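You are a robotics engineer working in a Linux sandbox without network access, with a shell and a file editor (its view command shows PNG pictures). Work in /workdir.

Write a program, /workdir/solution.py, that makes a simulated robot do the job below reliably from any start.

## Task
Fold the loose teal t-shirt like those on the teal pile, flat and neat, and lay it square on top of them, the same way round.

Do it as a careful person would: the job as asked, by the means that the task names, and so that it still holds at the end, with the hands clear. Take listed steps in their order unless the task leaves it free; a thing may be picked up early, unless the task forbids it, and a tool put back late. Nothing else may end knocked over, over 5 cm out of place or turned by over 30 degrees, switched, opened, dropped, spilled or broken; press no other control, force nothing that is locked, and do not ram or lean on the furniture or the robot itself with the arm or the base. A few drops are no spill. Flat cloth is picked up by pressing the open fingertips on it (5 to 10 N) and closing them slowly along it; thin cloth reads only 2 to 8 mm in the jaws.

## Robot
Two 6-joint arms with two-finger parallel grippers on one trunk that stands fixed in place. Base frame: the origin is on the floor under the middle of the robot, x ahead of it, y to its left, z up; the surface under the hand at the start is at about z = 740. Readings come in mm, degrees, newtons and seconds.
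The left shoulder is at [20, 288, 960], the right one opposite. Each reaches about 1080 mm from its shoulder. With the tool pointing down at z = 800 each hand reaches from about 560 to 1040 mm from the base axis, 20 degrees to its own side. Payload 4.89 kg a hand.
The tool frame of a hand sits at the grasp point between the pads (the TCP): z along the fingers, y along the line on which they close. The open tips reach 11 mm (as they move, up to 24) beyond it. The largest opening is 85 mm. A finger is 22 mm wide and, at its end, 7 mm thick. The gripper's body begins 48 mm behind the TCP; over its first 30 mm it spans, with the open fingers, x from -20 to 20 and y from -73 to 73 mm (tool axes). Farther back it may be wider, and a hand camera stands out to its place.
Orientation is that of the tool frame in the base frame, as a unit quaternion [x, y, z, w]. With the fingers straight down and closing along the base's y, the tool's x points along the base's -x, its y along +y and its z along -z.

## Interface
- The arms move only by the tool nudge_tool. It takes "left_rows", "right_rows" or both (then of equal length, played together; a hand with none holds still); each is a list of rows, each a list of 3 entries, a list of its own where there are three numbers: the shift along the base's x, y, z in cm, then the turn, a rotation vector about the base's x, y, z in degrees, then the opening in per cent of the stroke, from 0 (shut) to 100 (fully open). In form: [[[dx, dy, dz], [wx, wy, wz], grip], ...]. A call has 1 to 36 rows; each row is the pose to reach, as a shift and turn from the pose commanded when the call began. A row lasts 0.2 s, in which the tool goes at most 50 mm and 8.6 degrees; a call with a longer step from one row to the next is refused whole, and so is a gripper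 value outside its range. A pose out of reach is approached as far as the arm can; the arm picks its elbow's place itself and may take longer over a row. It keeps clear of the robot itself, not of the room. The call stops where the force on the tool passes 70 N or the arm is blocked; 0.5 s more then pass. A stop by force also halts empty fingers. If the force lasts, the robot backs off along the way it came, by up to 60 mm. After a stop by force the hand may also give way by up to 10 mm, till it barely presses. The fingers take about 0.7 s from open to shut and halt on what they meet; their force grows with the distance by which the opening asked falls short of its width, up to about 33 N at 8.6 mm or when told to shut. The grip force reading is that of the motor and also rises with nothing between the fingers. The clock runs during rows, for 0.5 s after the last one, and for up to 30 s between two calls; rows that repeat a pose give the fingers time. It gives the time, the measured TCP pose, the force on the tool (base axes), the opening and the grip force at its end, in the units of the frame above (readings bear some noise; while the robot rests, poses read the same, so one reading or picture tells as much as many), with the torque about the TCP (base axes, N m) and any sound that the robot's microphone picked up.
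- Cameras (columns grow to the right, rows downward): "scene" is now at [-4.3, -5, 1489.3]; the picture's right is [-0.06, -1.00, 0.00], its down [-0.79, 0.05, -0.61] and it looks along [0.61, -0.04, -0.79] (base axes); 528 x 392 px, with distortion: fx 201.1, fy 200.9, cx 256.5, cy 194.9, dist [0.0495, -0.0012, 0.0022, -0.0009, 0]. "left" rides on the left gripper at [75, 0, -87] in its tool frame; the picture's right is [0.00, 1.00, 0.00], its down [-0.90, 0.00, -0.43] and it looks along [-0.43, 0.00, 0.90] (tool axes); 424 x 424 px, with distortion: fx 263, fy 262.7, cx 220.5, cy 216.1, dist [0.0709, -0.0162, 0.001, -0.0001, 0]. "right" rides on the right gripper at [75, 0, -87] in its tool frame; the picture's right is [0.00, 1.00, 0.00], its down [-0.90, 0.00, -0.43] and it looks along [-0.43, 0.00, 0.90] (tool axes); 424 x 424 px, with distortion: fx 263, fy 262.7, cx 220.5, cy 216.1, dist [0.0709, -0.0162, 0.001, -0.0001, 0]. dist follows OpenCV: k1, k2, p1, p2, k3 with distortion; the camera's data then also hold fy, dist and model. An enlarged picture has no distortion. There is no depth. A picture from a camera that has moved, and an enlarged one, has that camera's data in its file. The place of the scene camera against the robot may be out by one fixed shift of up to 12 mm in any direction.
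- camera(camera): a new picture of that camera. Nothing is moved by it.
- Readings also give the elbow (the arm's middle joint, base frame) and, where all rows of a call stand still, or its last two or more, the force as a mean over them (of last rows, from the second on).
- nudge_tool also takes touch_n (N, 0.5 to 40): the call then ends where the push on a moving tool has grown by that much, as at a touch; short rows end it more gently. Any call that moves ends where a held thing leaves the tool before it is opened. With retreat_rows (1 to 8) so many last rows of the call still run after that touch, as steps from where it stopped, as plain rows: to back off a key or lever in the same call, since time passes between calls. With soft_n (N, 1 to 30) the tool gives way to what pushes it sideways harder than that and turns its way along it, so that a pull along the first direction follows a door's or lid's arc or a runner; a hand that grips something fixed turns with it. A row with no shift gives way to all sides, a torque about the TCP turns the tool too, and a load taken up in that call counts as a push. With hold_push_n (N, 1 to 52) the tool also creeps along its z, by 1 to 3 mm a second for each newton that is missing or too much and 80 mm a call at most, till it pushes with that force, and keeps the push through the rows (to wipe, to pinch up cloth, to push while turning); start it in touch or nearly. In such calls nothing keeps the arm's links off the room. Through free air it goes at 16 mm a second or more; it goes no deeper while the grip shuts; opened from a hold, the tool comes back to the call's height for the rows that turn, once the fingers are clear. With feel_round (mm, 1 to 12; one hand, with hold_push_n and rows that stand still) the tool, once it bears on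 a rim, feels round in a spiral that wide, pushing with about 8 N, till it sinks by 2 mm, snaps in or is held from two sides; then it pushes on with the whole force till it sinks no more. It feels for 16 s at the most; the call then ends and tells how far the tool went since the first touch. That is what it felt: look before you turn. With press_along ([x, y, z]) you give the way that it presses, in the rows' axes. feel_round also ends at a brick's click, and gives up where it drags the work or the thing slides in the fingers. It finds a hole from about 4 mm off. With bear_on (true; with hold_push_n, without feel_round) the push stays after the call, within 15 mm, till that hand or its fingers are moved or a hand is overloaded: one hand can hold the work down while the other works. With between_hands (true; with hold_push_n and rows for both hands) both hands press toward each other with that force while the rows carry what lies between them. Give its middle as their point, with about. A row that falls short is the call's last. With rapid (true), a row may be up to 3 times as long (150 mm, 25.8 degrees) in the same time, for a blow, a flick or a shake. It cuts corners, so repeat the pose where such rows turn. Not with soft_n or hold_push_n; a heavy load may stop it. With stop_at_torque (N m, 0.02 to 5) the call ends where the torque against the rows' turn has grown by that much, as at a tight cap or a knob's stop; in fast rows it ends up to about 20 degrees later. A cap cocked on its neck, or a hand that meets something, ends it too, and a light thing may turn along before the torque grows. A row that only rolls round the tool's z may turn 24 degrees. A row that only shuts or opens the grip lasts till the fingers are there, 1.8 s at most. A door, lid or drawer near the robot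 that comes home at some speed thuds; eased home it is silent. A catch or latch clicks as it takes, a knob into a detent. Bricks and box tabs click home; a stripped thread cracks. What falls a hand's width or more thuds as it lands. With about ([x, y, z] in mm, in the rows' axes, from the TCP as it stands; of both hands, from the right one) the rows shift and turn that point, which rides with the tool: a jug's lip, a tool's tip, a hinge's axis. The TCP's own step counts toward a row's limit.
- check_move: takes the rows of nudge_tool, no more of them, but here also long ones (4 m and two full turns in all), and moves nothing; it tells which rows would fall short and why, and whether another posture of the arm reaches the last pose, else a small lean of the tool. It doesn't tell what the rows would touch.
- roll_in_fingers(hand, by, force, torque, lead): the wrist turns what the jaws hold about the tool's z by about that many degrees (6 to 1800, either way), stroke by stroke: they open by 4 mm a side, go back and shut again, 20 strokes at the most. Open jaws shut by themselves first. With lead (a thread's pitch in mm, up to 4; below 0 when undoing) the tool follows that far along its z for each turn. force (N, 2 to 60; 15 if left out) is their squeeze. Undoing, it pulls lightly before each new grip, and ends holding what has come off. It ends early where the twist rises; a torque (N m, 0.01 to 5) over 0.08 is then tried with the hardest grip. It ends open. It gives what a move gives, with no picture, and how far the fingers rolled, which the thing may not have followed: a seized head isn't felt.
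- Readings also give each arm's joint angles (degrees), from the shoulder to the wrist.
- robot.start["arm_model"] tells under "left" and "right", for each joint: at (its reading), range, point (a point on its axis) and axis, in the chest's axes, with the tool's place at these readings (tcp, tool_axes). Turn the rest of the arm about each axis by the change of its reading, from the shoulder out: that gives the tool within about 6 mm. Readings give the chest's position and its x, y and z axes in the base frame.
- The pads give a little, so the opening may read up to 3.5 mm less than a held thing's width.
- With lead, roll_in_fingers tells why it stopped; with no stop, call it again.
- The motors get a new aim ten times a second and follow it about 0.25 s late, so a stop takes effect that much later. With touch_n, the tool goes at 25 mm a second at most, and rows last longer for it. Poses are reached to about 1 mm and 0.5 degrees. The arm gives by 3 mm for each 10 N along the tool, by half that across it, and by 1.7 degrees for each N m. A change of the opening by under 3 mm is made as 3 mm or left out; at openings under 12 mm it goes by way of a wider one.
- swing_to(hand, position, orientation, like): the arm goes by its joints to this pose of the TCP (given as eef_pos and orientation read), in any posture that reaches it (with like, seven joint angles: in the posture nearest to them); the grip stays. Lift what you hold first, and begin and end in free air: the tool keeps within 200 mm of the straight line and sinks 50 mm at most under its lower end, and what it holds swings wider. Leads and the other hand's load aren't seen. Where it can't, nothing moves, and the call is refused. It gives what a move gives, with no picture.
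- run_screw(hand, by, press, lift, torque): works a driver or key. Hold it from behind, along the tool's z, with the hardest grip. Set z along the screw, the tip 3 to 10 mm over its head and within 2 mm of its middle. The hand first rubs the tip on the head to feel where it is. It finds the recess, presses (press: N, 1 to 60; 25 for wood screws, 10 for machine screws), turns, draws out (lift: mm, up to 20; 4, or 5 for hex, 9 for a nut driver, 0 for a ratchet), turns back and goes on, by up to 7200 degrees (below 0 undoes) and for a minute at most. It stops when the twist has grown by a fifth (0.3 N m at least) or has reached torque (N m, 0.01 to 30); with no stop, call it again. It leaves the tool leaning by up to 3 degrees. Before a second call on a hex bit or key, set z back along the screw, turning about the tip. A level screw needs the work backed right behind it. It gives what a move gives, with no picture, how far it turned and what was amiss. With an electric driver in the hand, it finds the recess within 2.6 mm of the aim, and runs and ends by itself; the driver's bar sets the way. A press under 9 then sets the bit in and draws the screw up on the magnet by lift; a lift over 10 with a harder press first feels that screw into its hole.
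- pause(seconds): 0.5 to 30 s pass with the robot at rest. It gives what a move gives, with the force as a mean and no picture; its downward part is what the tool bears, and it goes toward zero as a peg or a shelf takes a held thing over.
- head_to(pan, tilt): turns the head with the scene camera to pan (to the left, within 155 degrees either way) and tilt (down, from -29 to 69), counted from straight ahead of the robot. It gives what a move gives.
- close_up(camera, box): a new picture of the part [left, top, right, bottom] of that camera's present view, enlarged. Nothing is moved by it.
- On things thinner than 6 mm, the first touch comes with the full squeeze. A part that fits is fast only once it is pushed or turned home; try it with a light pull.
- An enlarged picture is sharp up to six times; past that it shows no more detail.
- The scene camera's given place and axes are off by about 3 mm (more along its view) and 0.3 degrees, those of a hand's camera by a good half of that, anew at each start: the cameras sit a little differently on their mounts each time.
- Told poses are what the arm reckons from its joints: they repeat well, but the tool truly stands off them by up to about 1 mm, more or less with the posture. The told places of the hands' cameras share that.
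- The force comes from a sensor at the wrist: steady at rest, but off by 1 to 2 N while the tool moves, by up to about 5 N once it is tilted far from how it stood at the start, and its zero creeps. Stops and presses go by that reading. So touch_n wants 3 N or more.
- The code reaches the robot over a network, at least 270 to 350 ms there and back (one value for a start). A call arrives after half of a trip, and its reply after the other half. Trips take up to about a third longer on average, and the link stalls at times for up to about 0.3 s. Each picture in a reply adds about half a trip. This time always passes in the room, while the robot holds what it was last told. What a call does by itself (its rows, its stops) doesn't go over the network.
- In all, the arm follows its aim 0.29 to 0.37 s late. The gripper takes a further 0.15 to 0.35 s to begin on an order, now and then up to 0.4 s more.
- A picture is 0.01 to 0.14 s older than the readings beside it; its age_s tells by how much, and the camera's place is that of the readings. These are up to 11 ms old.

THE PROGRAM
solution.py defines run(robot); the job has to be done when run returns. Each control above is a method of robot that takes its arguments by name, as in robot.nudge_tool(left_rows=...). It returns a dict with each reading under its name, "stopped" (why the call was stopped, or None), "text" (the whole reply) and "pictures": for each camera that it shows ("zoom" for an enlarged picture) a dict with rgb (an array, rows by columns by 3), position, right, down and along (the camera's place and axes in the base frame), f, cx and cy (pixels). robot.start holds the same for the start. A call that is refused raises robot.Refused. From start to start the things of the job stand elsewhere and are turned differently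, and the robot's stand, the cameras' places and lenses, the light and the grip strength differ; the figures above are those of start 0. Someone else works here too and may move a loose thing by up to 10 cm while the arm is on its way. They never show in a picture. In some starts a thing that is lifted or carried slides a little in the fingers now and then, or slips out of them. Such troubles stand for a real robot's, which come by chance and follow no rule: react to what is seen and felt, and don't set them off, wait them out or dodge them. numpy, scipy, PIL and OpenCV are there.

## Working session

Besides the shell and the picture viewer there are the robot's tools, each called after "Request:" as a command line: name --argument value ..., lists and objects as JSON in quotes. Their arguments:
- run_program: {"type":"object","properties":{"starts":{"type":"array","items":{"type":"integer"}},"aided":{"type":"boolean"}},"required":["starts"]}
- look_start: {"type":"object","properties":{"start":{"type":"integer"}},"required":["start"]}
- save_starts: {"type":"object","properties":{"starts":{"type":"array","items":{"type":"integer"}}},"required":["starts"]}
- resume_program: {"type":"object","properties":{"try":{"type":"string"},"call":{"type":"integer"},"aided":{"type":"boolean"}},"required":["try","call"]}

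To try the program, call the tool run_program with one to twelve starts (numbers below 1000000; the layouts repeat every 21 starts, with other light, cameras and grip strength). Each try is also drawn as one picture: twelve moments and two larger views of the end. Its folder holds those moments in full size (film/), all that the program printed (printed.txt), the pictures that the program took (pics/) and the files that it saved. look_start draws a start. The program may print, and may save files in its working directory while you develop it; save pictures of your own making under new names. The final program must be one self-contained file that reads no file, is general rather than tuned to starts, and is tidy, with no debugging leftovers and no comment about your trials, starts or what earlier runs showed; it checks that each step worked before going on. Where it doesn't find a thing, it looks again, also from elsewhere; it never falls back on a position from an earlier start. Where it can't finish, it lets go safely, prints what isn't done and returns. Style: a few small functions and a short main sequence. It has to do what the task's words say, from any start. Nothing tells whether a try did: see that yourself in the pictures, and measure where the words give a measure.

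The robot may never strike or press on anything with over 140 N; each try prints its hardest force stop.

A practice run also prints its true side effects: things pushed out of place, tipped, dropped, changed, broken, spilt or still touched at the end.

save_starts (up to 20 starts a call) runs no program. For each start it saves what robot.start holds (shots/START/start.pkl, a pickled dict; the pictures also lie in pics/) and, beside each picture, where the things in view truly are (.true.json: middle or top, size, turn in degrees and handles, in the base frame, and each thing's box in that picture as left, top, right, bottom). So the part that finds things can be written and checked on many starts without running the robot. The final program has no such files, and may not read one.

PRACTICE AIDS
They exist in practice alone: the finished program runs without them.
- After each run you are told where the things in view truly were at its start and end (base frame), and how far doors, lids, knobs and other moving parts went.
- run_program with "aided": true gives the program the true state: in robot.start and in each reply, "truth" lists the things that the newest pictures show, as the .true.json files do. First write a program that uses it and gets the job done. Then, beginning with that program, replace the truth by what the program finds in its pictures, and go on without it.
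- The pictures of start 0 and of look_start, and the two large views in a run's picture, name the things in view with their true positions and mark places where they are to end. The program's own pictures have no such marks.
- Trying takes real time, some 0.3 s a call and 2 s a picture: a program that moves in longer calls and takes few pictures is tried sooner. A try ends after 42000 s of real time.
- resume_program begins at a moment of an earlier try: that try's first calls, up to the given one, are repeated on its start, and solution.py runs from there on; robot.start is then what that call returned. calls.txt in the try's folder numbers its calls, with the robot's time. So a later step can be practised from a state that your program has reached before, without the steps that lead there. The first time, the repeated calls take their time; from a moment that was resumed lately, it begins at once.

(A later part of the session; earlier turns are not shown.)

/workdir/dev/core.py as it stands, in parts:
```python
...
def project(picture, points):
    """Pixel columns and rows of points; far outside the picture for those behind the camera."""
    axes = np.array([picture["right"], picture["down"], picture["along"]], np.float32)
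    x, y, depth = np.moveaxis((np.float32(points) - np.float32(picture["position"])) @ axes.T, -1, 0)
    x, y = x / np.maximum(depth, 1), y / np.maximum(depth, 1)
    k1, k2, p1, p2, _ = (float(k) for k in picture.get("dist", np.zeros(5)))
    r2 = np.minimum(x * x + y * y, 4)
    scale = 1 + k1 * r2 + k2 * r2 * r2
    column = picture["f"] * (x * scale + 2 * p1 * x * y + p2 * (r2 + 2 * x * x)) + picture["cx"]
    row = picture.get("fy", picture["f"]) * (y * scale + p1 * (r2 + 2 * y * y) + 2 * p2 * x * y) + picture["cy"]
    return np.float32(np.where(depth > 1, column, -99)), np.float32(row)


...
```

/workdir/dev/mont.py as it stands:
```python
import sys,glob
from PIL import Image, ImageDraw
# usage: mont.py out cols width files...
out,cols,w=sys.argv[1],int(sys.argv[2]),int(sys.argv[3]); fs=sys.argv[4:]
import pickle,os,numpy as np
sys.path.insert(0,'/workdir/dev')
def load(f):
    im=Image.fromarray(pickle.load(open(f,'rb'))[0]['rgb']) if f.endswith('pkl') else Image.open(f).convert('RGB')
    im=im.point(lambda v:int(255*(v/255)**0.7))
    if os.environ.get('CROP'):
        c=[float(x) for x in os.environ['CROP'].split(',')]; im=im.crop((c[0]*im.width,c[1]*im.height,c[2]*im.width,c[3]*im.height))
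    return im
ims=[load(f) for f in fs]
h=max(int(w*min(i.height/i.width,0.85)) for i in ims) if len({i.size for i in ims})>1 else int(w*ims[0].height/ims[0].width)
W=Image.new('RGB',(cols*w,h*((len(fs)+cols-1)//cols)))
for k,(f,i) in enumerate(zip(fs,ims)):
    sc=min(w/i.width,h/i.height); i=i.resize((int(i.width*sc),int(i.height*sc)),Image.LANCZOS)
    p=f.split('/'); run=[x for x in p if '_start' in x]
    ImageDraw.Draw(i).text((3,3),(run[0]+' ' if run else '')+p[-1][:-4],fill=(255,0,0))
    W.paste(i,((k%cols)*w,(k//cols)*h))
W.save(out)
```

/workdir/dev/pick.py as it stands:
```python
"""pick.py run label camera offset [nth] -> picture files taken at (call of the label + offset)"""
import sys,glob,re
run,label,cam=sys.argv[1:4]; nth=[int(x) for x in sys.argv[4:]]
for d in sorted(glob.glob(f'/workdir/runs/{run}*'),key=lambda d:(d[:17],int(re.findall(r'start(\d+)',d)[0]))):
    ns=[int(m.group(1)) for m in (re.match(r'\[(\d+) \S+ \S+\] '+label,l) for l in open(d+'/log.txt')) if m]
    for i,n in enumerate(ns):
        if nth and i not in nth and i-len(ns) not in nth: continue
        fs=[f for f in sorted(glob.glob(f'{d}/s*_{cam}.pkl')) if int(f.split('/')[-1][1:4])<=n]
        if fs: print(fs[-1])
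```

```bash
cd /workdir; for d in runs/008*; do echo == $d; grep -v -E "  \. |\] pile|\] table|  T " $d/log.txt | cut -c1-170 | grep -E "^\[" | grep -v -E "\] (took|flap|lifted|over|down|laid|tip|lowest|push|near edge|hanging)"; done
```

```text
== runs/008_start147
[16 31s 1628] span 681.88
[19 38s 2011] diagonal [  0  10  55  95 140 190 335 395 390 375 370 370 360 355 335 280 250 150  70  25] 1840.25 82.81 179.06
[23 50s 2604] cuff [ -20.4 -255.4] Frame([ 675. -226.],134.3)
[32 79s 3901] one side Frame([ 457. -333.],87.2) 0.00 [1. 0.]
[40 102s 4903] both sides Frame([ 467. -328.],88.3) [1.2 0. ] [[-137.6 -137.4 -139.1 -136.4 -140.8 -143.  -135. ]
[48 127s 6023] goal Frame([ 539. -496.],17.4) [0. 0.]
[50 131s 6032] packet Frame([473.  50.],448.2) [0.  3.9] [[  5.9   2.4  -2.6   0.1   3.9]
[65 170s 8586] stacked [(array([-24.9,  -8.7]), 7.842746431236407)] 3.62
[65 170s 8586] END ok
== runs/008_start148
[16 33s 1823] span 679.61
[19 39s 2231] diagonal [  0  15  50  90 130 160 200 385 415 390 370 365 350 330 310 285 250 220  95   0] 1790.50 75.94 228.44
[23 50s 2844] cuff [ -65.4 -296.8] Frame([ 649. -364.],127.4)
[32 79s 4215] one side Frame([ 503. -459.],86.4) 0.00 [0.2 0. ]
[40 101s 5386] both sides Frame([ 521. -459.],87.9) [1.8 3. ] [[-136.1 -137.5 -138.7 -137.7 -139.2 -138.1 -134.4]
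[48 130s 6449] goal Frame([ 647. -608.],-8.7) [-75. 225.]
[62 164s 6556] packet Frame([544. -92.],449.2) [0. 0.] [[  3.1   2.6  -3.3  -1.8   2.7]
[76 198s 9144] stacked [(array([-35.3,  -7.8]), 3.008449629243813)] 3.75
[89 227s 9609] stacked [(array([-39.3,  -8.9]), 4.088851442516926)] 5.44
[89 227s 9609] END ok
== runs/008_start149
[16 32s 1777] span 673.46
[19 40s 2328] diagonal [  0   0  20  60  95 135 180 360 395 375 360 355 340 315 300 280 240 210  75   0] 1656.75 47.19 229.06
[23 52s 2993] cuff [ -57.3 -280.5] Frame([ 606. -144.],128.5)
[32 78s 4365] one side Frame([ 454. -113.],86.4) 0.00 [0. 0.]
[40 98s 5217] both sides Frame([ 471. -108.],87.5) [0. 0.] [[-138.  -138.4 -136.7 -134.8 -142.6 -138.  -141.5]
[48 125s 6488] goal Frame([ 542. -253.],-4.6) [0. 0.]
[50 128s 6496] packet Frame([473. 262.],445.4) [3.2 0. ] [[  6.1   6.    0.6  -1.5  -1.6]
[64 162s 9034] stacked [(array([-21.5,  -2.1]), 3.469398618457177)] 17.31
[78 193s 10253] stacked [(array([-26.2,  16.5]), 3.6557328065433126)] 29.44
[92 225s 11111] stacked [(array([-21.1,   4. ]), 4.812173346777371)] 36.38
[92 225s 11111] END ok
== runs/008_start150
[16 32s 1707] span 689.07
[19 41s 2226] diagonal [  0  15  45  85 120 165 315 405 400 390 375 370 360 345 335 295 260 210 140   0] 1872.00 72.50 218.75
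[23 53s 2946] cuff [ -47.6 -269.4] Frame([ 646. -169.],133.3)
[32 83s 4440] one side Frame([ 468. -191.],88.2) 0.00 [0. 0.]
[40 106s 5464] both sides Frame([ 484. -184.],89.7) [0. 0.] [[-133.3 -137.8 -137.3 -136.7 -141.3 -138.3 -135.3]
[43 121s 6022] TROUBLE no cloth in the right hand
[53 144s 6562] TROUBLE the right hand cannot pinch at [346. 447.]
[73 187s 7859] span 686.63
[76 195s 8344] diagonal [  0  30  80 140 195 245 295 310 285 265 250 235 230 210 235 255 275 240 115   0] 1584.00 121.88 256.56
[86 217s 9579] span 648.84
[89 224s 9826] diagonal [  0  65 135 195 250 300 295 285 265 255 230 225 200 235 260 275 240 105   0] 1554.75 176.88 255.31
[98 250s 10827] END Traceback (most recent call last):
== runs/008_start153
[16 33s 1851] span 671.99
[19 40s 2345] diagonal [  0  25  50  80 115 155 200 390 390 380 365 355 340 320 295 270 225 205  85   0] 1730.25 73.12 211.25
[23 51s 2978] cuff [ -69.8 -293.7] Frame([ 584. -244.],127.3)
[32 76s 4140] one side Frame([ 451. -303.],88.8) 0.00 [0. 0.]
[40 98s 5149] both sides Frame([ 465. -302.],88.3) [0.  2.5] [[-140.4 -137.3 -136.8 -136.3 -143.2 -142.7 -137.2]
[48 126s 6370] goal Frame([ 425. -446.],6.3) [0. 0.]
[50 130s 6380] packet Frame([482.  70.],448.7) [0. 0.] [[ -0.1  -0.8  -0.1   5.7  10. ]
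[64 164s 9062] stacked [(array([-40.7,   5. ]), 3.7215023500264692)] 0.38
[64 164s 9062] END ok
== runs/008_start154
[16 35s 1851] span 661.87
[19 43s 2354] diagonal [  0  15  50  90 130 165 290 410 405 390 375 360 345 325 300 270 235 205  55] 1750.75 76.88 224.69
[23 55s 2940] cuff [ -60.  -296.8] Frame([ 589. -228.],126.4)
[32 84s 4332] one side Frame([ 459. -267.],86.5) 0.00 [0. 0.]
[40 103s 5117] both sides Frame([ 473. -266.],87.8) [1.  6.4] [[-139.1 -140.  -138.9 -132.6 -141.2 -142.4 -141. ]
[48 132s 6360] goal Frame([ 519. -421.],-10.5) [0. 0.]
[50 135s 6370] packet Frame([484.  92.],446.7) [3.1 0. ] [[  1.4  -0.3   0.3   6.3   6.4]
[65 175s 9137] stacked [(array([-24.6,  -5.3]), 5.835645367240517)] 0.12
[79 208s 10310] stacked [(array([-22.9,  16.4]), 6.757092513547889)] 46.19
[79 208s 10310] END ok
== runs/008_start155
[16 28s 1498] span 676.16
[19 36s 1977] diagonal [  0   0  35  75 125 170 385 395 390 375 375 365 350 335 330 275 250 185 110   0] 1830.00 65.31 221.25
[23 46s 2558] cuff [ -42.7 -243.5] Frame([ 833. -229.],135.1)
[32 73s 3665] one side Frame([ 628. -340.],88.6) 0.00 [0. 0.]
[40 91s 4497] both sides Frame([ 625. -335.],85.9) [0. 0.] [[-139.5 -134.9 -134.8 -133.  -140.8 -141.3 -139.1]
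[48 117s 5766] goal Frame([ 747. -503.],14.8) [  0. 150.]
[57 139s 5834] packet Frame([645.  33.],444.9) [0.  0.2] [[  1.    0.7  -0.3   7.1   9.5]
[71 178s 8597] stacked [(array([-31. , -13.4]), 0.48596244417012713)] 1.81
[79 195s 8911] stacked [(array([-28.6, -12.9]), 1.7899578378820138)] 1.19
[79 195s 8911] END ok
== runs/008_start156
[16 31s 1654] span 659.26
[19 38s 2214] diagonal [  0   0  30  60 100 130 175 350 360 345 330 320 310 290 265 230 180 120   0] 1489.25 53.75 180.62
[29 59s 3477] span 653.49
[32 66s 4129] diagonal [  0  10  40  80 115 150 295 375 360 350 340 325 310 285 270 215 170  70   0] 1525.50 66.56 184.06
[42 91s 5477] span 669.58
[45 99s 5964] diagonal [  0  20  55  90 130 170 365 380 370 360 355 340 320 300 280 235 210 110   0] 1661.50 80.31 180.94
[49 111s 6580] cuff [ -56.1 -270.8] Frame([ 786. -243.],129.6)
[58 138s 8403] one side Frame([ 646. -319.],91.1) 0.00 [ 2.5 31.4]
[66 156s 9173] both sides Frame([ 640. -311.],86.9) [0. 0.] [[-133.2 -135.2 -132.3 -129.4 -131.4 -131.  -138.1]
[74 183s 10161] goal Frame([ 812. -474.],-5.1) [-150.  135.]
[88 218s 10269] packet Frame([666.  57.],449.7) [0. 0.] [[  1.4   1.2   0.8   0.4   0.2]
[100 252s 11463] END Traceback (most recent call last):
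== runs/008_start159
[16 31s 1689] span 677.92
[19 38s 2134] diagonal [  0   0  30  75 115 160 310 410 405 390 380 375 365 350 340 305 265 230 155  30] 1892.50 60.31 246.25
[23 49s 2795] cuff [ -40.1 -263.9] Frame([ 651. -235.],133.0)
[32 78s 4213] one side Frame([ 462. -322.],88.3) 0.00 [0. 0.]
[40 97s 4916] both sides Frame([ 473. -321.],88.9) [0. 0.] [[-132.8 -138.4 -138.9 -136.9 -142.4 -140.4 -133.4]
[48 125s 6157] goal Frame([ 535. -455.],1.3) [0. 0.]
[50 129s 6171] packet Frame([497.  68.],267.0) [0. 0.] [[  0.8  -1.2  -0.2   0.9   1.6]
[64 164s 8457] stacked [(array([29.8, -5.2]), 1.8733772090058096)] 15.50
[78 197s 10149] stacked [(array([26.3, 11. ]), 4.628077569899517)] 45.12
[78 197s 10149] END ok
== runs/008_start161
[16 31s 1631] span 683.93
[19 40s 2237] diagonal [  0   0  20  55  85 120 155 300 375 365 350 335 325 310 285 265 210 175  70   0] 1531.50 43.12 200.31
[29 62s 3603] span 654.20
[32 70s 4278] diagonal [  0   0  25  65 105 145 340 355 345 330 320 310 290 270 255 200 165  75   0] 1456.75 54.38 184.38
[42 93s 5588] span 650.41
[45 101s 5971] diagonal [  0   0  35  85 135 320 375 370 360 350 340 330 315 315 265 240 180 125   0] 1678.00 69.06 195.62
[45 101s 5971] TROUBLE the shirt did not open out
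[65 150s 8736] span 664.20
[68 158s 9196] diagonal [  0   0  30  80 125 170 375 365 355 350 340 335 320 310 270 235 190 130   0] 1642.00 63.75 180.62
[78 182s 10300] span 665.21
[81 190s 10719] diagonal [  0   0  35  75 115 160 370 370 360 350 340 325 310 295 275 215 185 110   0] 1575.75 60.94 182.81
[91 214s 11524] span 689.50
[94 223s 11788] diagonal [  0   0  15  55  95 135 355 355 350 335 330 315 300 290 270 220 190 125  45] 1528.50 44.38 172.50
[94 223s 11788] TROUBLE the shirt did not open out
[105 250s 12187] END Traceback (most recent call last):
== runs/008_start165
[16 34s 1887] span 670.17
[19 41s 2456] diagonal [  0   0  35  75 115 160 205 400 395 380 370 370 350 335 325 285 245 190 120   0] 1773.50 62.19 230.00
[23 52s 3037] cuff [ -40.5 -277.2] Frame([ 645. -197.],132.4)
[32 78s 4336] one side Frame([ 464. -228.],87.5) 0.00 [0.6 0. ]
[40 101s 5348] both sides Frame([ 481. -223.],88.3) [1.1 0.5] [[-136.8 -138.9 -138.4 -140.5 -140.1 -139.6 -134.2]
[48 126s 6242] goal Frame([ 489. -367.],6.1) [0. 0.]
[50 129s 6253] packet Frame([472. 152.],447.3) [4.2 0. ] [[  3.4  -0.6  -1.5   4.4   5.6]
[64 165s 8850] stacked [(array([-32.2,  -3.6]), 9.956811105653799)] 6.62
[64 165s 8850] END Traceback (most recent call last):
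== runs/008_start167
[16 29s 1514] span 670.09
[19 36s 1991] diagonal [  0  15  55  95 140 190 380 420 405 390 390 380 365 350 340 290 265 200  95  30] 1923.50 82.81 241.56
[23 47s 2613] cuff [ -37.3 -258.2] Frame([ 655. -145.],133.2)
[32 72s 3594] one side Frame([ 452. -146.],87.1) 0.00 [0. 0.]
[40 94s 4667] both sides Frame([ 474. -141.],88.3) [0. 0.] [[-138.4 -140.5 -137.3 -134.7 -139.3 -141.4 -136. ]
[49 122s 5875] goal Frame([ 579. -287.],4.9) [0. 0.]
[51 125s 5883] packet Frame([512. 223.],454.3) [0. 0.] [[ 10.9   6.4   1.7  -4.7  -4.9]
[65 159s 7845] stacked [(array([-40. ,  -9.2]), 6.864417914827925)] 11.81
[79 190s 9618] stacked [(array([-50.1,  18.3]), 16.418468697804116)] 63.06
[79 190s 9619] END ok
```

```bash
cd /workdir/dev; python topv.py /tmp/a.png 793 0 0 260 230 1.0 4 $(python pick.py 008 stacked right 0)
```

```text
(no output)
```

View /tmp/a.png

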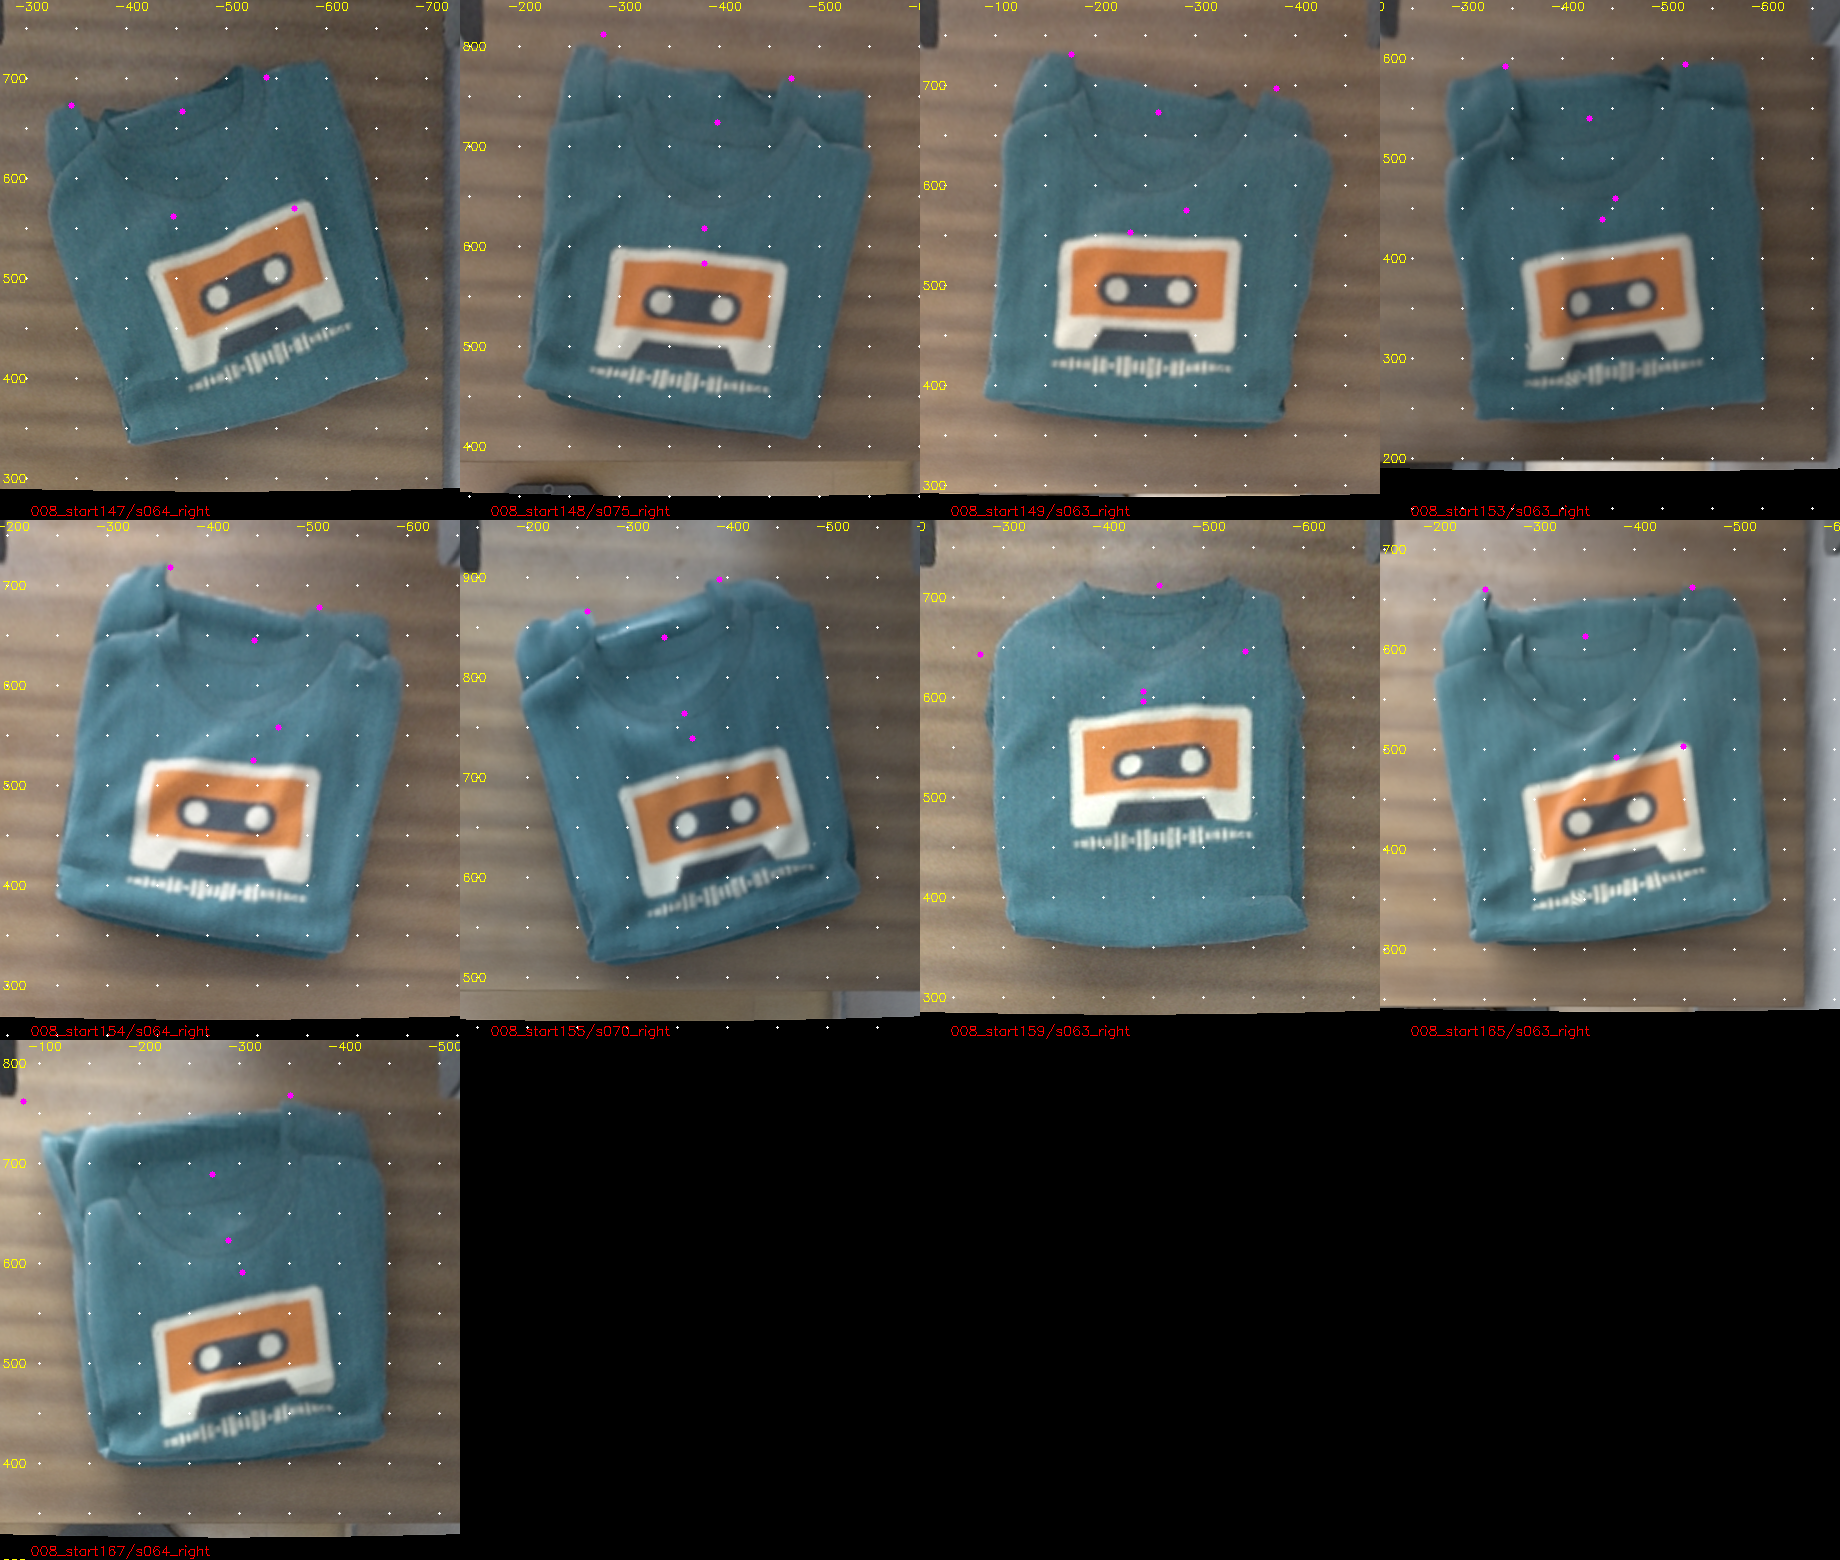

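```bash
cd /workdir/dev; python topv.py /tmp/a.png 750 0 0 200 240 1.1 4 $(python pick.py 008 packet left 0); for d in ../runs/008*; do echo == $d; grep -A5 "\] packet" $d/log.txt | cut -c1-330 | grep -v "  \. "; done
```

```text
== ../runs/008_start147
[50 131s 6032] packet Frame([473.  50.],448.2) [0.  3.9] [[  5.9   2.4  -2.6   0.1   3.9]
 [326.2 317.9 312.9 332.7 326.9]] [[-150.9 -147.2 -135.8]
 [ 144.2  143.2  139.7]]
[50 131s 6032]     T {'centre': [482, 200, 753], 'corners': [[330, 60, 753], [606, 55, 750], [615, 370, 743], [350, 370, 742]], 'top_z': 807.0, 'own_corners': [[406, 384, 748], [534, 355, 756], [546, 179, 761], [532, 198, 769]], 'lies_open': 0.27, 'neck': [494, 315, 773]}
== ../runs/008_start148
[62 164s 6556] packet Frame([544. -92.],449.2) [0. 0.] [[  3.1   2.6  -3.3  -1.8   2.7]
 [323.2 322.7 321.7 348.2 327.8]] [[-151.  -146.9 -142.8]
 [ 144.1  145.7  142.2]]
[62 164s 6556]     T {'centre': [548, 56, 753], 'corners': [[417, 231, 752], [396, -80, 762], [680, -91, 769], [680, 235, 743]], 'top_z': 794.0, 'own_corners': [[474, 251, 744], [604, 229, 757], [552, 35, 745], [592, 48, 752]], 'lies_open': 0.28, 'neck': [572, 181, 748]}
== ../runs/008_start149
[50 128s 6496] packet Frame([473. 262.],445.4) [3.2 0. ] [[  6.1   6.    0.6  -1.5  -1.6]
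 [330.2 325.3 321.6 332.6 332.9]] [[-168.3 -156.1 -141.5]
 [ 138.4  143.   139.6]]
[50 128s 6496]     T {'centre': [494, 412, 754], 'corners': [[333, 279, 760], [623, 265, 773], [635, 576, 750], [362, 590, 746]], 'top_z': 806.0, 'own_corners': [[431, 597, 742], [559, 577, 753], [558, 381, 763], [537, 399, 767]], 'lies_open': 0.28, 'neck': [506, 522, 770]}
== ../runs/008_start150
== ../runs/008_start153
[50 130s 6380] packet Frame([482.  70.],448.7) [0. 0.] [[ -0.1  -0.8  -0.1   5.7  10. ]
 [322.6 321.8 320.  338.5 325.2]] [[-145.3 -140.2 -140. ]
 [ 159.8  147.6  145.1]]
[50 130s 6380]     T {'centre': [476, 220, 752], 'corners': [[321, 93, 756], [609, 72, 776], [621, 393, 754], [357, 401, 751]], 'top_z': 787.0, 'own_corners': [[422, 411, 747], [562, 383, 755], [483, 228, 745], [530, 210, 750]], 'lies_open': 0.28, 'neck': [477, 376, 747]}
== ../runs/008_start154
[50 135s 6370] packet Frame([484.  92.],446.7) [3.1 0. ] [[  1.4  -0.3   0.3   6.3   6.4]
 [335.  333.1 331.2 326.8 347.5]] [[-146.9 -142.6 -138.2]
 [ 154.   163.3  152.6]]
[50 135s 6370]     T {'centre': [492, 247, 752], 'corners': [[334, 115, 760], [624, 92, 758], [635, 420, 745], [360, 432, 742]], 'top_z': 796.0, 'own_corners': [[410, 439, 755], [550, 416, 750], [530, 241, 753], [541, 231, 769]], 'lies_open': 0.29, 'neck': [511, 395, 746]}
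== ../runs/008_start155
[57 139s 5834] packet Frame([645.  33.],444.9) [0.  0.2] [[  1.    0.7  -0.3   7.1   9.5]
 [330.6 325.2 318.4 331.2 320.4]] [[-141.  -142.9 -137.3]
 [ 140.9  146.6  141.8]]
[57 139s 5834]     T {'centre': [657, 186, 753], 'corners': [[503, 63, 757], [778, 26, 758], [804, 346, 756], [542, 364, 752]], 'top_z': 791.0, 'own_corners': [[609, 368, 745], [752, 349, 749], [705, 159, 757], [721, 178, 764]], 'lies_open': 0.27, 'neck': [682, 342, 747]}
== ../runs/008_start156
[88 218s 10269] packet Frame([666.  57.],449.7) [0. 0.] [[  1.4   1.2   0.8   0.4   0.2]
 [329.  328.8 320.8 337.9 322.7]] [[-136.7 -138.5 -140.3]
 [ 135.8  141.6  134.7]]
[88 218s 10269]     T {'centre': [663, 204, 752], 'corners': [[532, 67, 769], [800, 64, 751], [804, 387, 745], [535, 374, 741]], 'top_z': 790.0, 'own_corners': [[608, 399, 742], [750, 386, 762], [644, 197, 747], [725, 186, 758]], 'lies_open': 0.27, 'neck': [681, 352, 746]}
== ../runs/008_start159
[50 129s 6171] packet Frame([497.  68.],267.0) [0. 0.] [[  0.8  -1.2  -0.2   0.9   1.6]
 [328.4 344.7 330.3 349.2 330. ]] [[-155.9 -147.6 -141.4]
 [ 154.6  150.8  149.2]]
[50 129s 6171]     T {'centre': [483, -87, 752], 'corners': [[349, -245, 752], [597, -270, 753], [633, 51, 754], [345, 64, 773]], 'top_z': 789.0, 'own_corners': [[422, -238, 767], [544, -213, 769], [401, -144, 754], [536, -106, 745]], 'lies_open': 0.29, 'neck': [479, -269, 742]}
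== ../runs/008_start161
== ../runs/008_start165
[50 129s 6253] packet Frame([472. 152.],447.3) [4.2 0. ] [[  3.4  -0.6  -1.5   4.4   5.6]
 [323.8 322.7 318.9 337.4 336.2]] [[-164.  -160.8 -152.5]
 [ 141.7  140.   140.7]]
[50 129s 6253]     T {'centre': [490, 302, 753], 'corners': [[338, 169, 760], [630, 159, 749], [632, 469, 754], [350, 491, 753]], 'top_z': 785.0, 'own_corners': [[416, 495, 745], [558, 459, 756], [543, 289, 757], [526, 285, 769]], 'lies_open': 0.29, 'neck': [499, 465, 752]}
== ../runs/008_start167
[51 125s 5883] packet Frame([512. 223.],454.3) [0. 0.] [[ 10.9   6.4   1.7  -4.7  -4.9]
 [339.5 337.  335.3 353.7 345.8]] [[-159.  -147.9 -149.5]
 [ 142.2  151.   144.4]]
[51 125s 5883]     T {'centre': [515, 362, 754], 'corners': [[348, 556, 744], [373, 223, 754], [660, 257, 746], [617, 571, 748]], 'top_z': 804.0, 'own_corners': [[420, 564, 747], [529, 553, 753], [489, 384, 751], [569, 342, 762]], 'lies_open': 0.29, 'neck': [594, 413, 779]}
```

View /tmp/a.png

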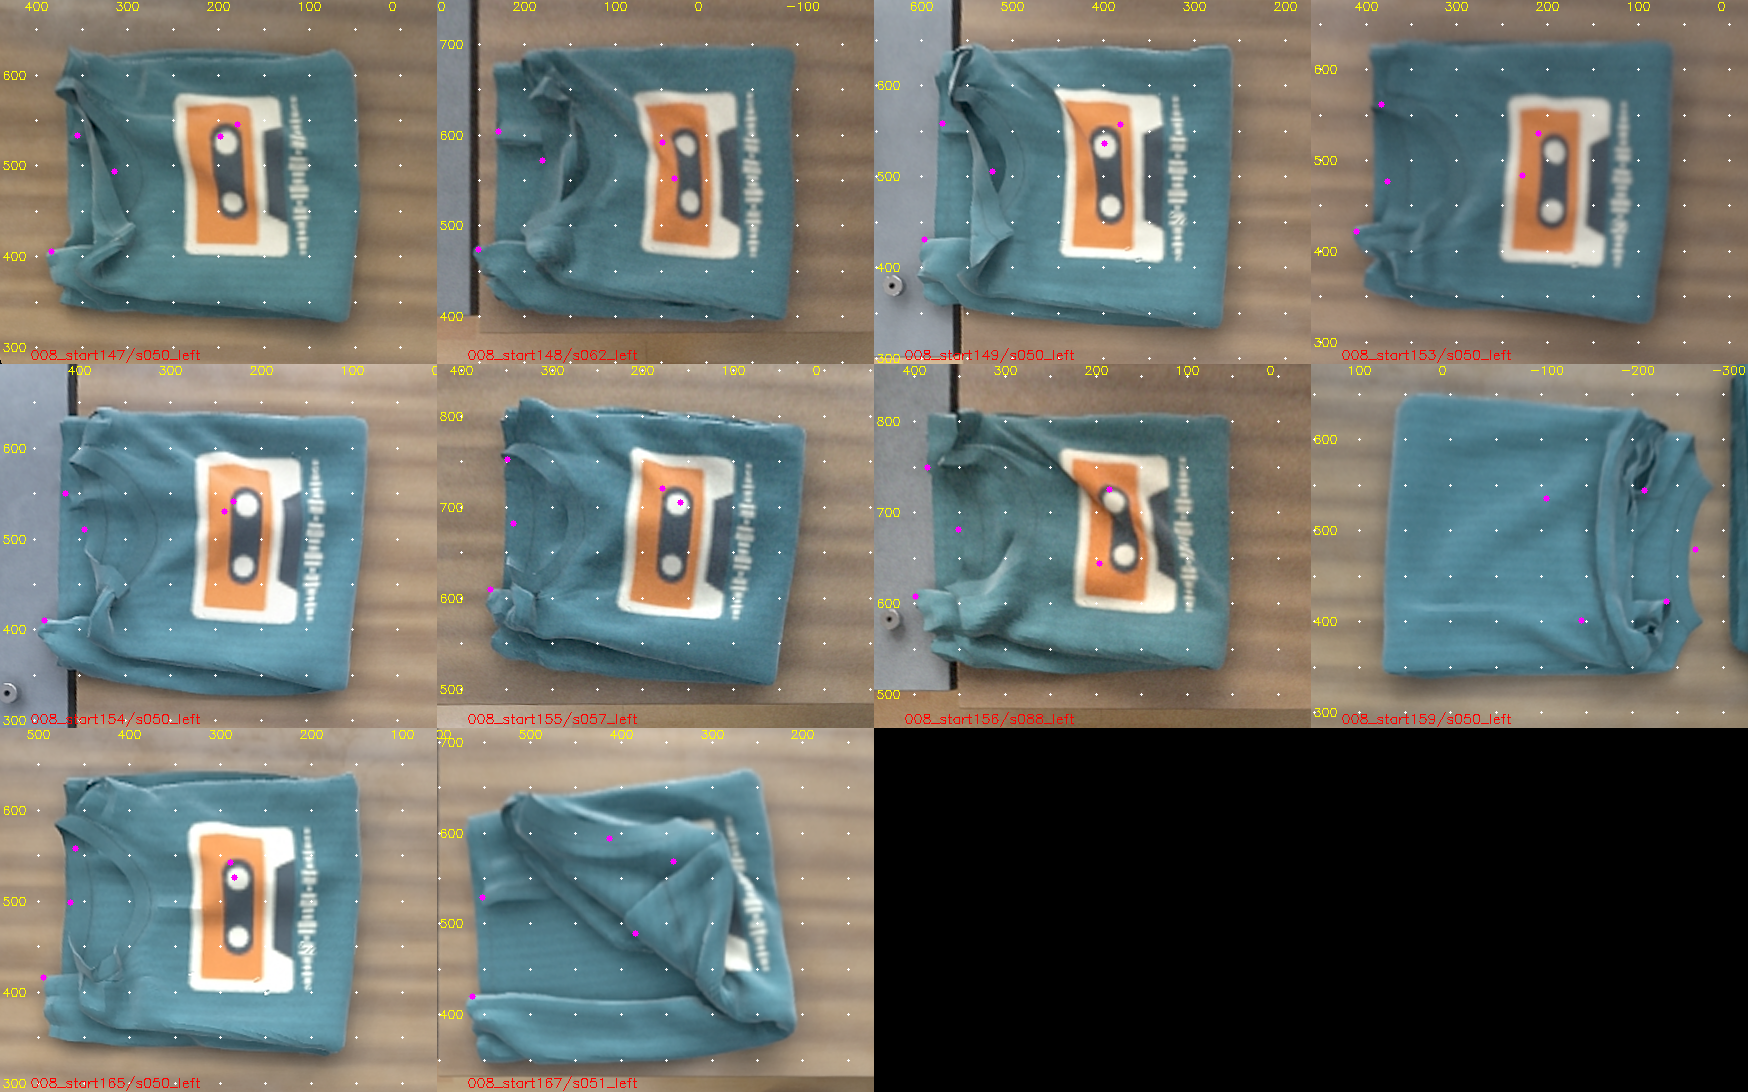

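```bash
cd /workdir/dev; for s in 147 150 155 167 165; do echo == $s; awk '/\] both sides/{f=1} /\] stacked|TROUBLE/{if(f)exit} f' ../runs/008_start$s/log.txt | grep -E "  \. |flap|lifted|over|down|packet" | grep -v "w8[0-9].*w8[0-9]" | cut -c1-260; done; python mont.py /tmp/a.png 4 480 $(python pick.py 008 flap scene 1)
```

```text
== 147
[41 108s 4982]   . l[584, -272, 766, 0, 0, -2] w49.2 F[0.2, 0.3, 1.2] r[361, -266, 766, 0, 0, -1] w49.2 F[-0.8, -0.6, 4.2]
[42 111s 5309]   . l[584, -272, 769, 0, 0, -2] w4.0 F[-0.2, 0.6, 7.1] r[361, -265, 768, 0, 0, -2] w1.6 F[1.3, 2.0, 6.8]
[43 118s 5727]   . l[605, 329, 784, -13, -30, -2] w4.0 F[1.2, -1.5, 1.3] r[384, 323, 787, -19, 1, -2] w1.6 F[0.4, 1.8, 0.9]
[44 118s 5755] flap
[45 120s 5871]   . l[605, 328, 784, -13, -30, -2] w28.0 F[1.5, -1.3, 0.4] r[384, 323, 788, -19, 1, -2] w27.6 F[0.0, 1.9, 0.8]
[50 131s 6032] packet Frame([473.  50.],448.2) [0.  3.9] [[  5.9   2.4  -2.6   0.1   3.9]
[51 137s 6162]   . l[365, 71, 771, 36, -1, -2] w54.4 F[1.3, 1.2, 6.0] r[574, 70, 768, 0, 0, -2] w55.6 F[-0.2, 0.5, 5.0]
[52 141s 6410]   . l[365, 71, 773, 36, -2, -2] w7.2 F[1.5, -1.1, 6.2] r[574, 70, 772, 0, 0, -2] w8.4 F[0.4, 1.0, 7.7]
[53 144s 6608]   . l[363, 74, 1152, 36, -1, -2] w7.2 F[0.5, -0.3, -1.8] r[576, 65, 1155, 0, 0, -2] w8.0 F[-0.3, 0.5, 0.0]
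[54 144s 6632] lifted
[55 150s 7115]   . l[684, -334, 1154, 23, -35, -73] w6.8 F[1.5, -1.5, -1.7] r[751, -535, 1158, 0, 0, -73] w8.0 F[-0.1, 0.6, -0.1]
[58 150s 7310] over
[59 156s 7926]   . l[375, -434, 816, -19, -34, -73] w6.8 F[4.0, 0.2, 4.2] r[429, -635, 819, 0, 0, -72] w8.0 F[1.5, 0.5, 1.5]
[60 156s 7985] down
[61 160s 8372]   . l[375, -433, 818, -19, -34, -73] w27.6 F[1.0, -1.5, 2.7] r[429, -635, 819, 0, 0, -72] w28.0 F[0.4, -0.4, 0.6]
[62 168s 8575]   . l[450, 400, 1147, 0, 0, 0] w85.2 F[-0.4, 0.6, 0.2] r[462, -519, 1149, 1, 0, -12] w76.0 F[0.8, 0.0, 0.1]
== 150
[41 113s 5534]   . l[596, -122, 766, 0, 0, 0] w49.3 F[-0.5, 0.2, 2.7] r[371, -122, 766, 0, 0, 0] w49.9 F[0.0, -0.2, 1.0]
[42 119s 5918]   . l[597, -122, 768, 0, 0, 0] w5.9 F[-0.5, 0.2, 7.4] r[372, -120, 768, 0, 0, 0] w6.5 F[1.2, -0.9, 7.1]
[43 121s 6022]   . l[597, -46, 820, 0, -4, 0] w4.3 F[-0.5, 0.3, 0.3] r[373, -47, 820, -4, 3, 0] w0.0 F[0.7, -0.1, 0.1] !! stopped in row 5 (right hand): the held thing left the tool; the commanded pose is now the measured one
== 155
[41 98s 4560]   . l[735, -282, 768, 30, -2, -4] w49.6 F[0.5, 0.2, 0.7] r[518, -267, 768, 36, -3, -4] w49.1 F[-0.4, 1.2, 1.5]
[42 101s 4790]   . l[735, -282, 770, 30, -2, -4] w4.4 F[1.0, 0.4, 6.9] r[518, -266, 769, 36, -3, -4] w3.6 F[0.5, 2.9, 6.8]
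[43 108s 5389]   . l[786, 313, 783, -2, -30, -4] w4.0 F[0.5, -1.5, 1.5] r[564, 321, 787, 21, -11, -4] w3.1 F[0.3, 0.1, 2.1]
[44 108s 5422] flap
[45 110s 5582]   . l[786, 313, 783, -2, -30, -4] w27.9 F[0.9, -1.7, 1.0] r[564, 321, 787, 21, -11, -4] w28.3 F[0.1, 1.6, 0.2]
[57 139s 5834] packet Frame([645.  33.],444.9) [0.  0.2] [[  1.    0.7  -0.3   7.1   9.5]
[58 144s 5884]   . l[553, 64, 771, 36, -2, -4] w55.2 F[0.4, 0.7, 3.6] r[728, 44, 768, 0, 0, -4] w55.6 F[-0.3, -0.3, 3.1]
[59 151s 6423]   . l[553, 64, 774, 37, -3, -4] w7.6 F[1.4, -1.2, 7.0] r[728, 44, 771, 0, 0, -4] w6.7 F[-1.5, 0.6, 6.8]
[60 154s 6669]   . l[551, 60, 1151, 36, -3, -4] w7.1 F[0.5, 0.5, -1.1] r[725, 46, 1153, 12, -1, -4] w6.3 F[-0.6, 1.1, -1.2]
[61 154s 6691] lifted
[62 160s 7126]   . l[864, -215, 1148, 33, -55, -75] w6.7 F[0.8, -2.6, -0.2] r[910, -391, 1157, 19, 0, -75] w6.3 F[0.2, 1.2, -1.1]
[65 160s 7322] over
[66 167s 7935]   . l[544, -305, 818, 9, -36, -75] w7.1 F[4.1, -1.0, 4.1] r[590, -478, 819, 0, 0, -75] w6.3 F[1.0, 1.2, -0.1]
[67 167s 7995] down
[68 170s 8380]   . l[544, -305, 818, 9, -36, -76] w27.9 F[1.6, -1.7, 0.8] r[589, -478, 819, 0, -1, -75] w28.3 F[0.3, 1.1, 0.2]
== 167
[41 100s 4704]   . l[590, -88, 766, 0, 0, -2] w50.4 F[0.2, -0.2, 1.2] r[370, -81, 766, 0, 0, -1] w50.0 F[-0.1, -0.1, 1.0]
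[42 106s 5107]   . l[591, -87, 768, 0, 0, -2] w4.8 F[-0.6, -0.5, 7.8] r[371, -80, 767, 0, 0, -1] w1.1 F[-0.9, 1.7, 7.0]
[43 108s 5262]   . l[592, -23, 813, 0, -3, -2] w4.8 F[0.2, 0.2, -1.1] r[373, -20, 814, -1, 4, -1] w0.8 F[-0.2, -0.7, -0.5] !! stopped in row 4 (right hand): the held thing left the tool; the commanded pose is now the measured one
[44 114s 5589]   . l[608, 517, 788, -1, -30, -2] w4.8 F[-0.8, -0.8, 0.4] r[391, 502, 786, -12, 35, -1] w0.8 F[0.5, 0.0, 0.3]
[45 114s 5615] flap
[46 116s 5751]   . l[608, 516, 788, -1, -30, -2] w27.6 F[-0.3, -0.2, 0.1] r[391, 502, 787, -12, 35, -1] w27.6 F[0.3, 0.0, 0.4]
[51 125s 5883] packet Frame([512. 223.],454.3) [0. 0.] [[ 10.9   6.4   1.7  -4.7  -4.9]
[52 131s 5935]   . l[402, 229, 772, 24, -1, -2] w55.3 F[-1.2, 1.3, 7.6] r[621, 259, 768, 0, 0, -2] w55.7 F[0.0, -0.2, 3.0]
[53 134s 6212]   . l[403, 229, 772, 24, -1, -2] w6.5 F[0.0, 1.1, 7.6] r[621, 259, 772, 0, 1, -2] w7.6 F[0.9, 1.6, 6.5]
[54 137s 6431]   . l[400, 248, 1155, 24, -1, -2] w6.5 F[0.1, 0.3, 0.1] r[618, 238, 1152, 17, 5, -2] w7.2 F[-1.1, 0.1, -0.1]
[55 137s 6451] lifted
[56 144s 6780]   . l[755, -156, 1156, 14, -24, -85] w6.1 F[-0.8, -0.1, -1.0] r[778, -379, 1158, 0, 0, -85] w7.2 F[-0.2, 0.3, -0.6]
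[59 144s 6867] over
[60 150s 7358]   . l[423, -185, 818, 2, -24, -85] w6.1 F[0.7, -0.2, 1.6] r[442, -407, 820, 0, 0, -85] w7.2 F[1.6, 0.3, 1.0]
[61 150s 7406] down
[62 152s 7668]   . l[423, -185, 818, 2, -24, -85] w27.9 F[-0.7, -0.3, 0.4] r[443, -407, 819, 0, 0, -85] w28.3 F[0.1, 0.0, 0.2]
== 165
[41 107s 5416]   . l[596, -163, 766, 0, 0, -2] w49.0 F[-0.3, 0.0, 2.3] r[371, -157, 766, 0, 0, -2] w50.2 F[0.2, 0.3, 0.9]
[42 110s 5603]   . l[596, -163, 768, 0, 0, -1] w4.6 F[-1.0, 0.9, 6.5] r[371, -156, 768, 0, 0, -2] w2.3 F[1.5, -0.4, 7.3]
[43 117s 5965]   . l[614, 426, 785, -6, -28, -2] w4.2 F[-0.5, -0.6, 1.8] r[395, 421, 787, -25, 11, -1] w2.3 F[-0.5, 0.3, -0.8]
[44 117s 5987] flap
[45 119s 6097]   . l[615, 426, 785, -6, -28, -2] w28.1 F[-0.4, -0.7, 1.2] r[395, 421, 786, -25, 11, -2] w28.5 F[-1.7, 0.5, -0.9]
[50 129s 6253] packet Frame([472. 152.],447.3) [4.2 0. ] [[  3.4  -0.6  -1.5   4.4   5.6]
[51 135s 6360]   . l[379, 179, 768, 0, 0, -1] w54.3 F[-0.6, 0.9, 5.0] r[586, 166, 768, 0, 0, -1] w55.1 F[0.3, -0.6, 3.8]
[52 138s 6609]   . l[380, 178, 772, 0, -1, -1] w6.8 F[-0.7, -2.1, 8.3] r[587, 167, 772, 0, 0, -1] w7.6 F[-0.6, 0.4, 7.5]
[53 141s 6835]   . l[371, 176, 1154, 20, 0, -2] w6.1 F[1.2, -0.5, -0.3] r[589, 166, 1153, -3, 6, -2] w7.2 F[-0.8, 0.6, -0.5]
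[54 141s 6862] lifted
[55 148s 7555]   . l[666, -235, 1156, 3, -26, -84] w6.1 F[0.4, -0.9, 0.2] r[691, -448, 1158, -7, -10, -83] w7.2 F[-0.2, 0.6, -0.9]
[58 148s 7706] over
[59 155s 8350]   . l[341, -278, 817, -30, 0, -84] w5.7 F[0.4, -1.0, 0.4] r[355, -486, 819, -3, -6, -83] w7.2 F[1.3, -0.1, 0.0]
[60 155s 8400] down
[61 157s 8655]   . l[340, -278, 817, -30, 0, -84] w28.5 F[-1.8, -0.1, 1.0] r[355, -486, 819, -3, -6, -83] w28.1 F[0.5, 0.0, -0.6]
```

```bash
cd /workdir/dev; cat > /tmp/crop.py <<'E'
"""crop.py out cols half files: crops of scene pkl around the loose shirt"""
import sys,pickle,numpy as np,cv2
sys.path.insert(0,'/workdir/dev'); import core
out,cols,half=sys.argv[1],int(sys.argv[2]),float(sys.argv[3]); ims=[]
for f in sys.argv[4:]:
    p,poses,tab,truth=pickle.load(open(f,'rb')); c=np.array([t for t in truth if 'loose' in t['name']][0]['centre'],float)
    a=c-p['position']; a/=np.linalg.norm(a); r=np.cross(a,[0,0,1]); r/=np.linalg.norm(r); d=np.cross(a,r); t=np.linspace(-half,half,330)
    P=c+t[None,:,None]*r+t[:,None,None]*d; im=cv2.remap(p['rgb'],*core.project(p,P),cv2.INTER_CUBIC); im=np.uint8(255*(im/255)**.6)
    cv2.putText(im,'/'.join(f.split('/')[-2:])[:-4],(3,12),0,.4,(255,0,0)); ims.append(im)
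ims+=[ims[0]*0]*(-len(ims)%cols)
cv2.imwrite(out,np.vstack([np.hstack(ims[i:i+cols]) for i in range(0,len(ims),cols)])[...,::-1])
E
cp /tmp/crop.py crop.py; F=""; for s in 147 149 154 155 159 165; do for l in lifted over down; do F="$F $(python pick.py 008_start$s $l scene 0)"; done; done; python crop.py /tmp/b.png 6 270 $F
```

```text
(no output)
```

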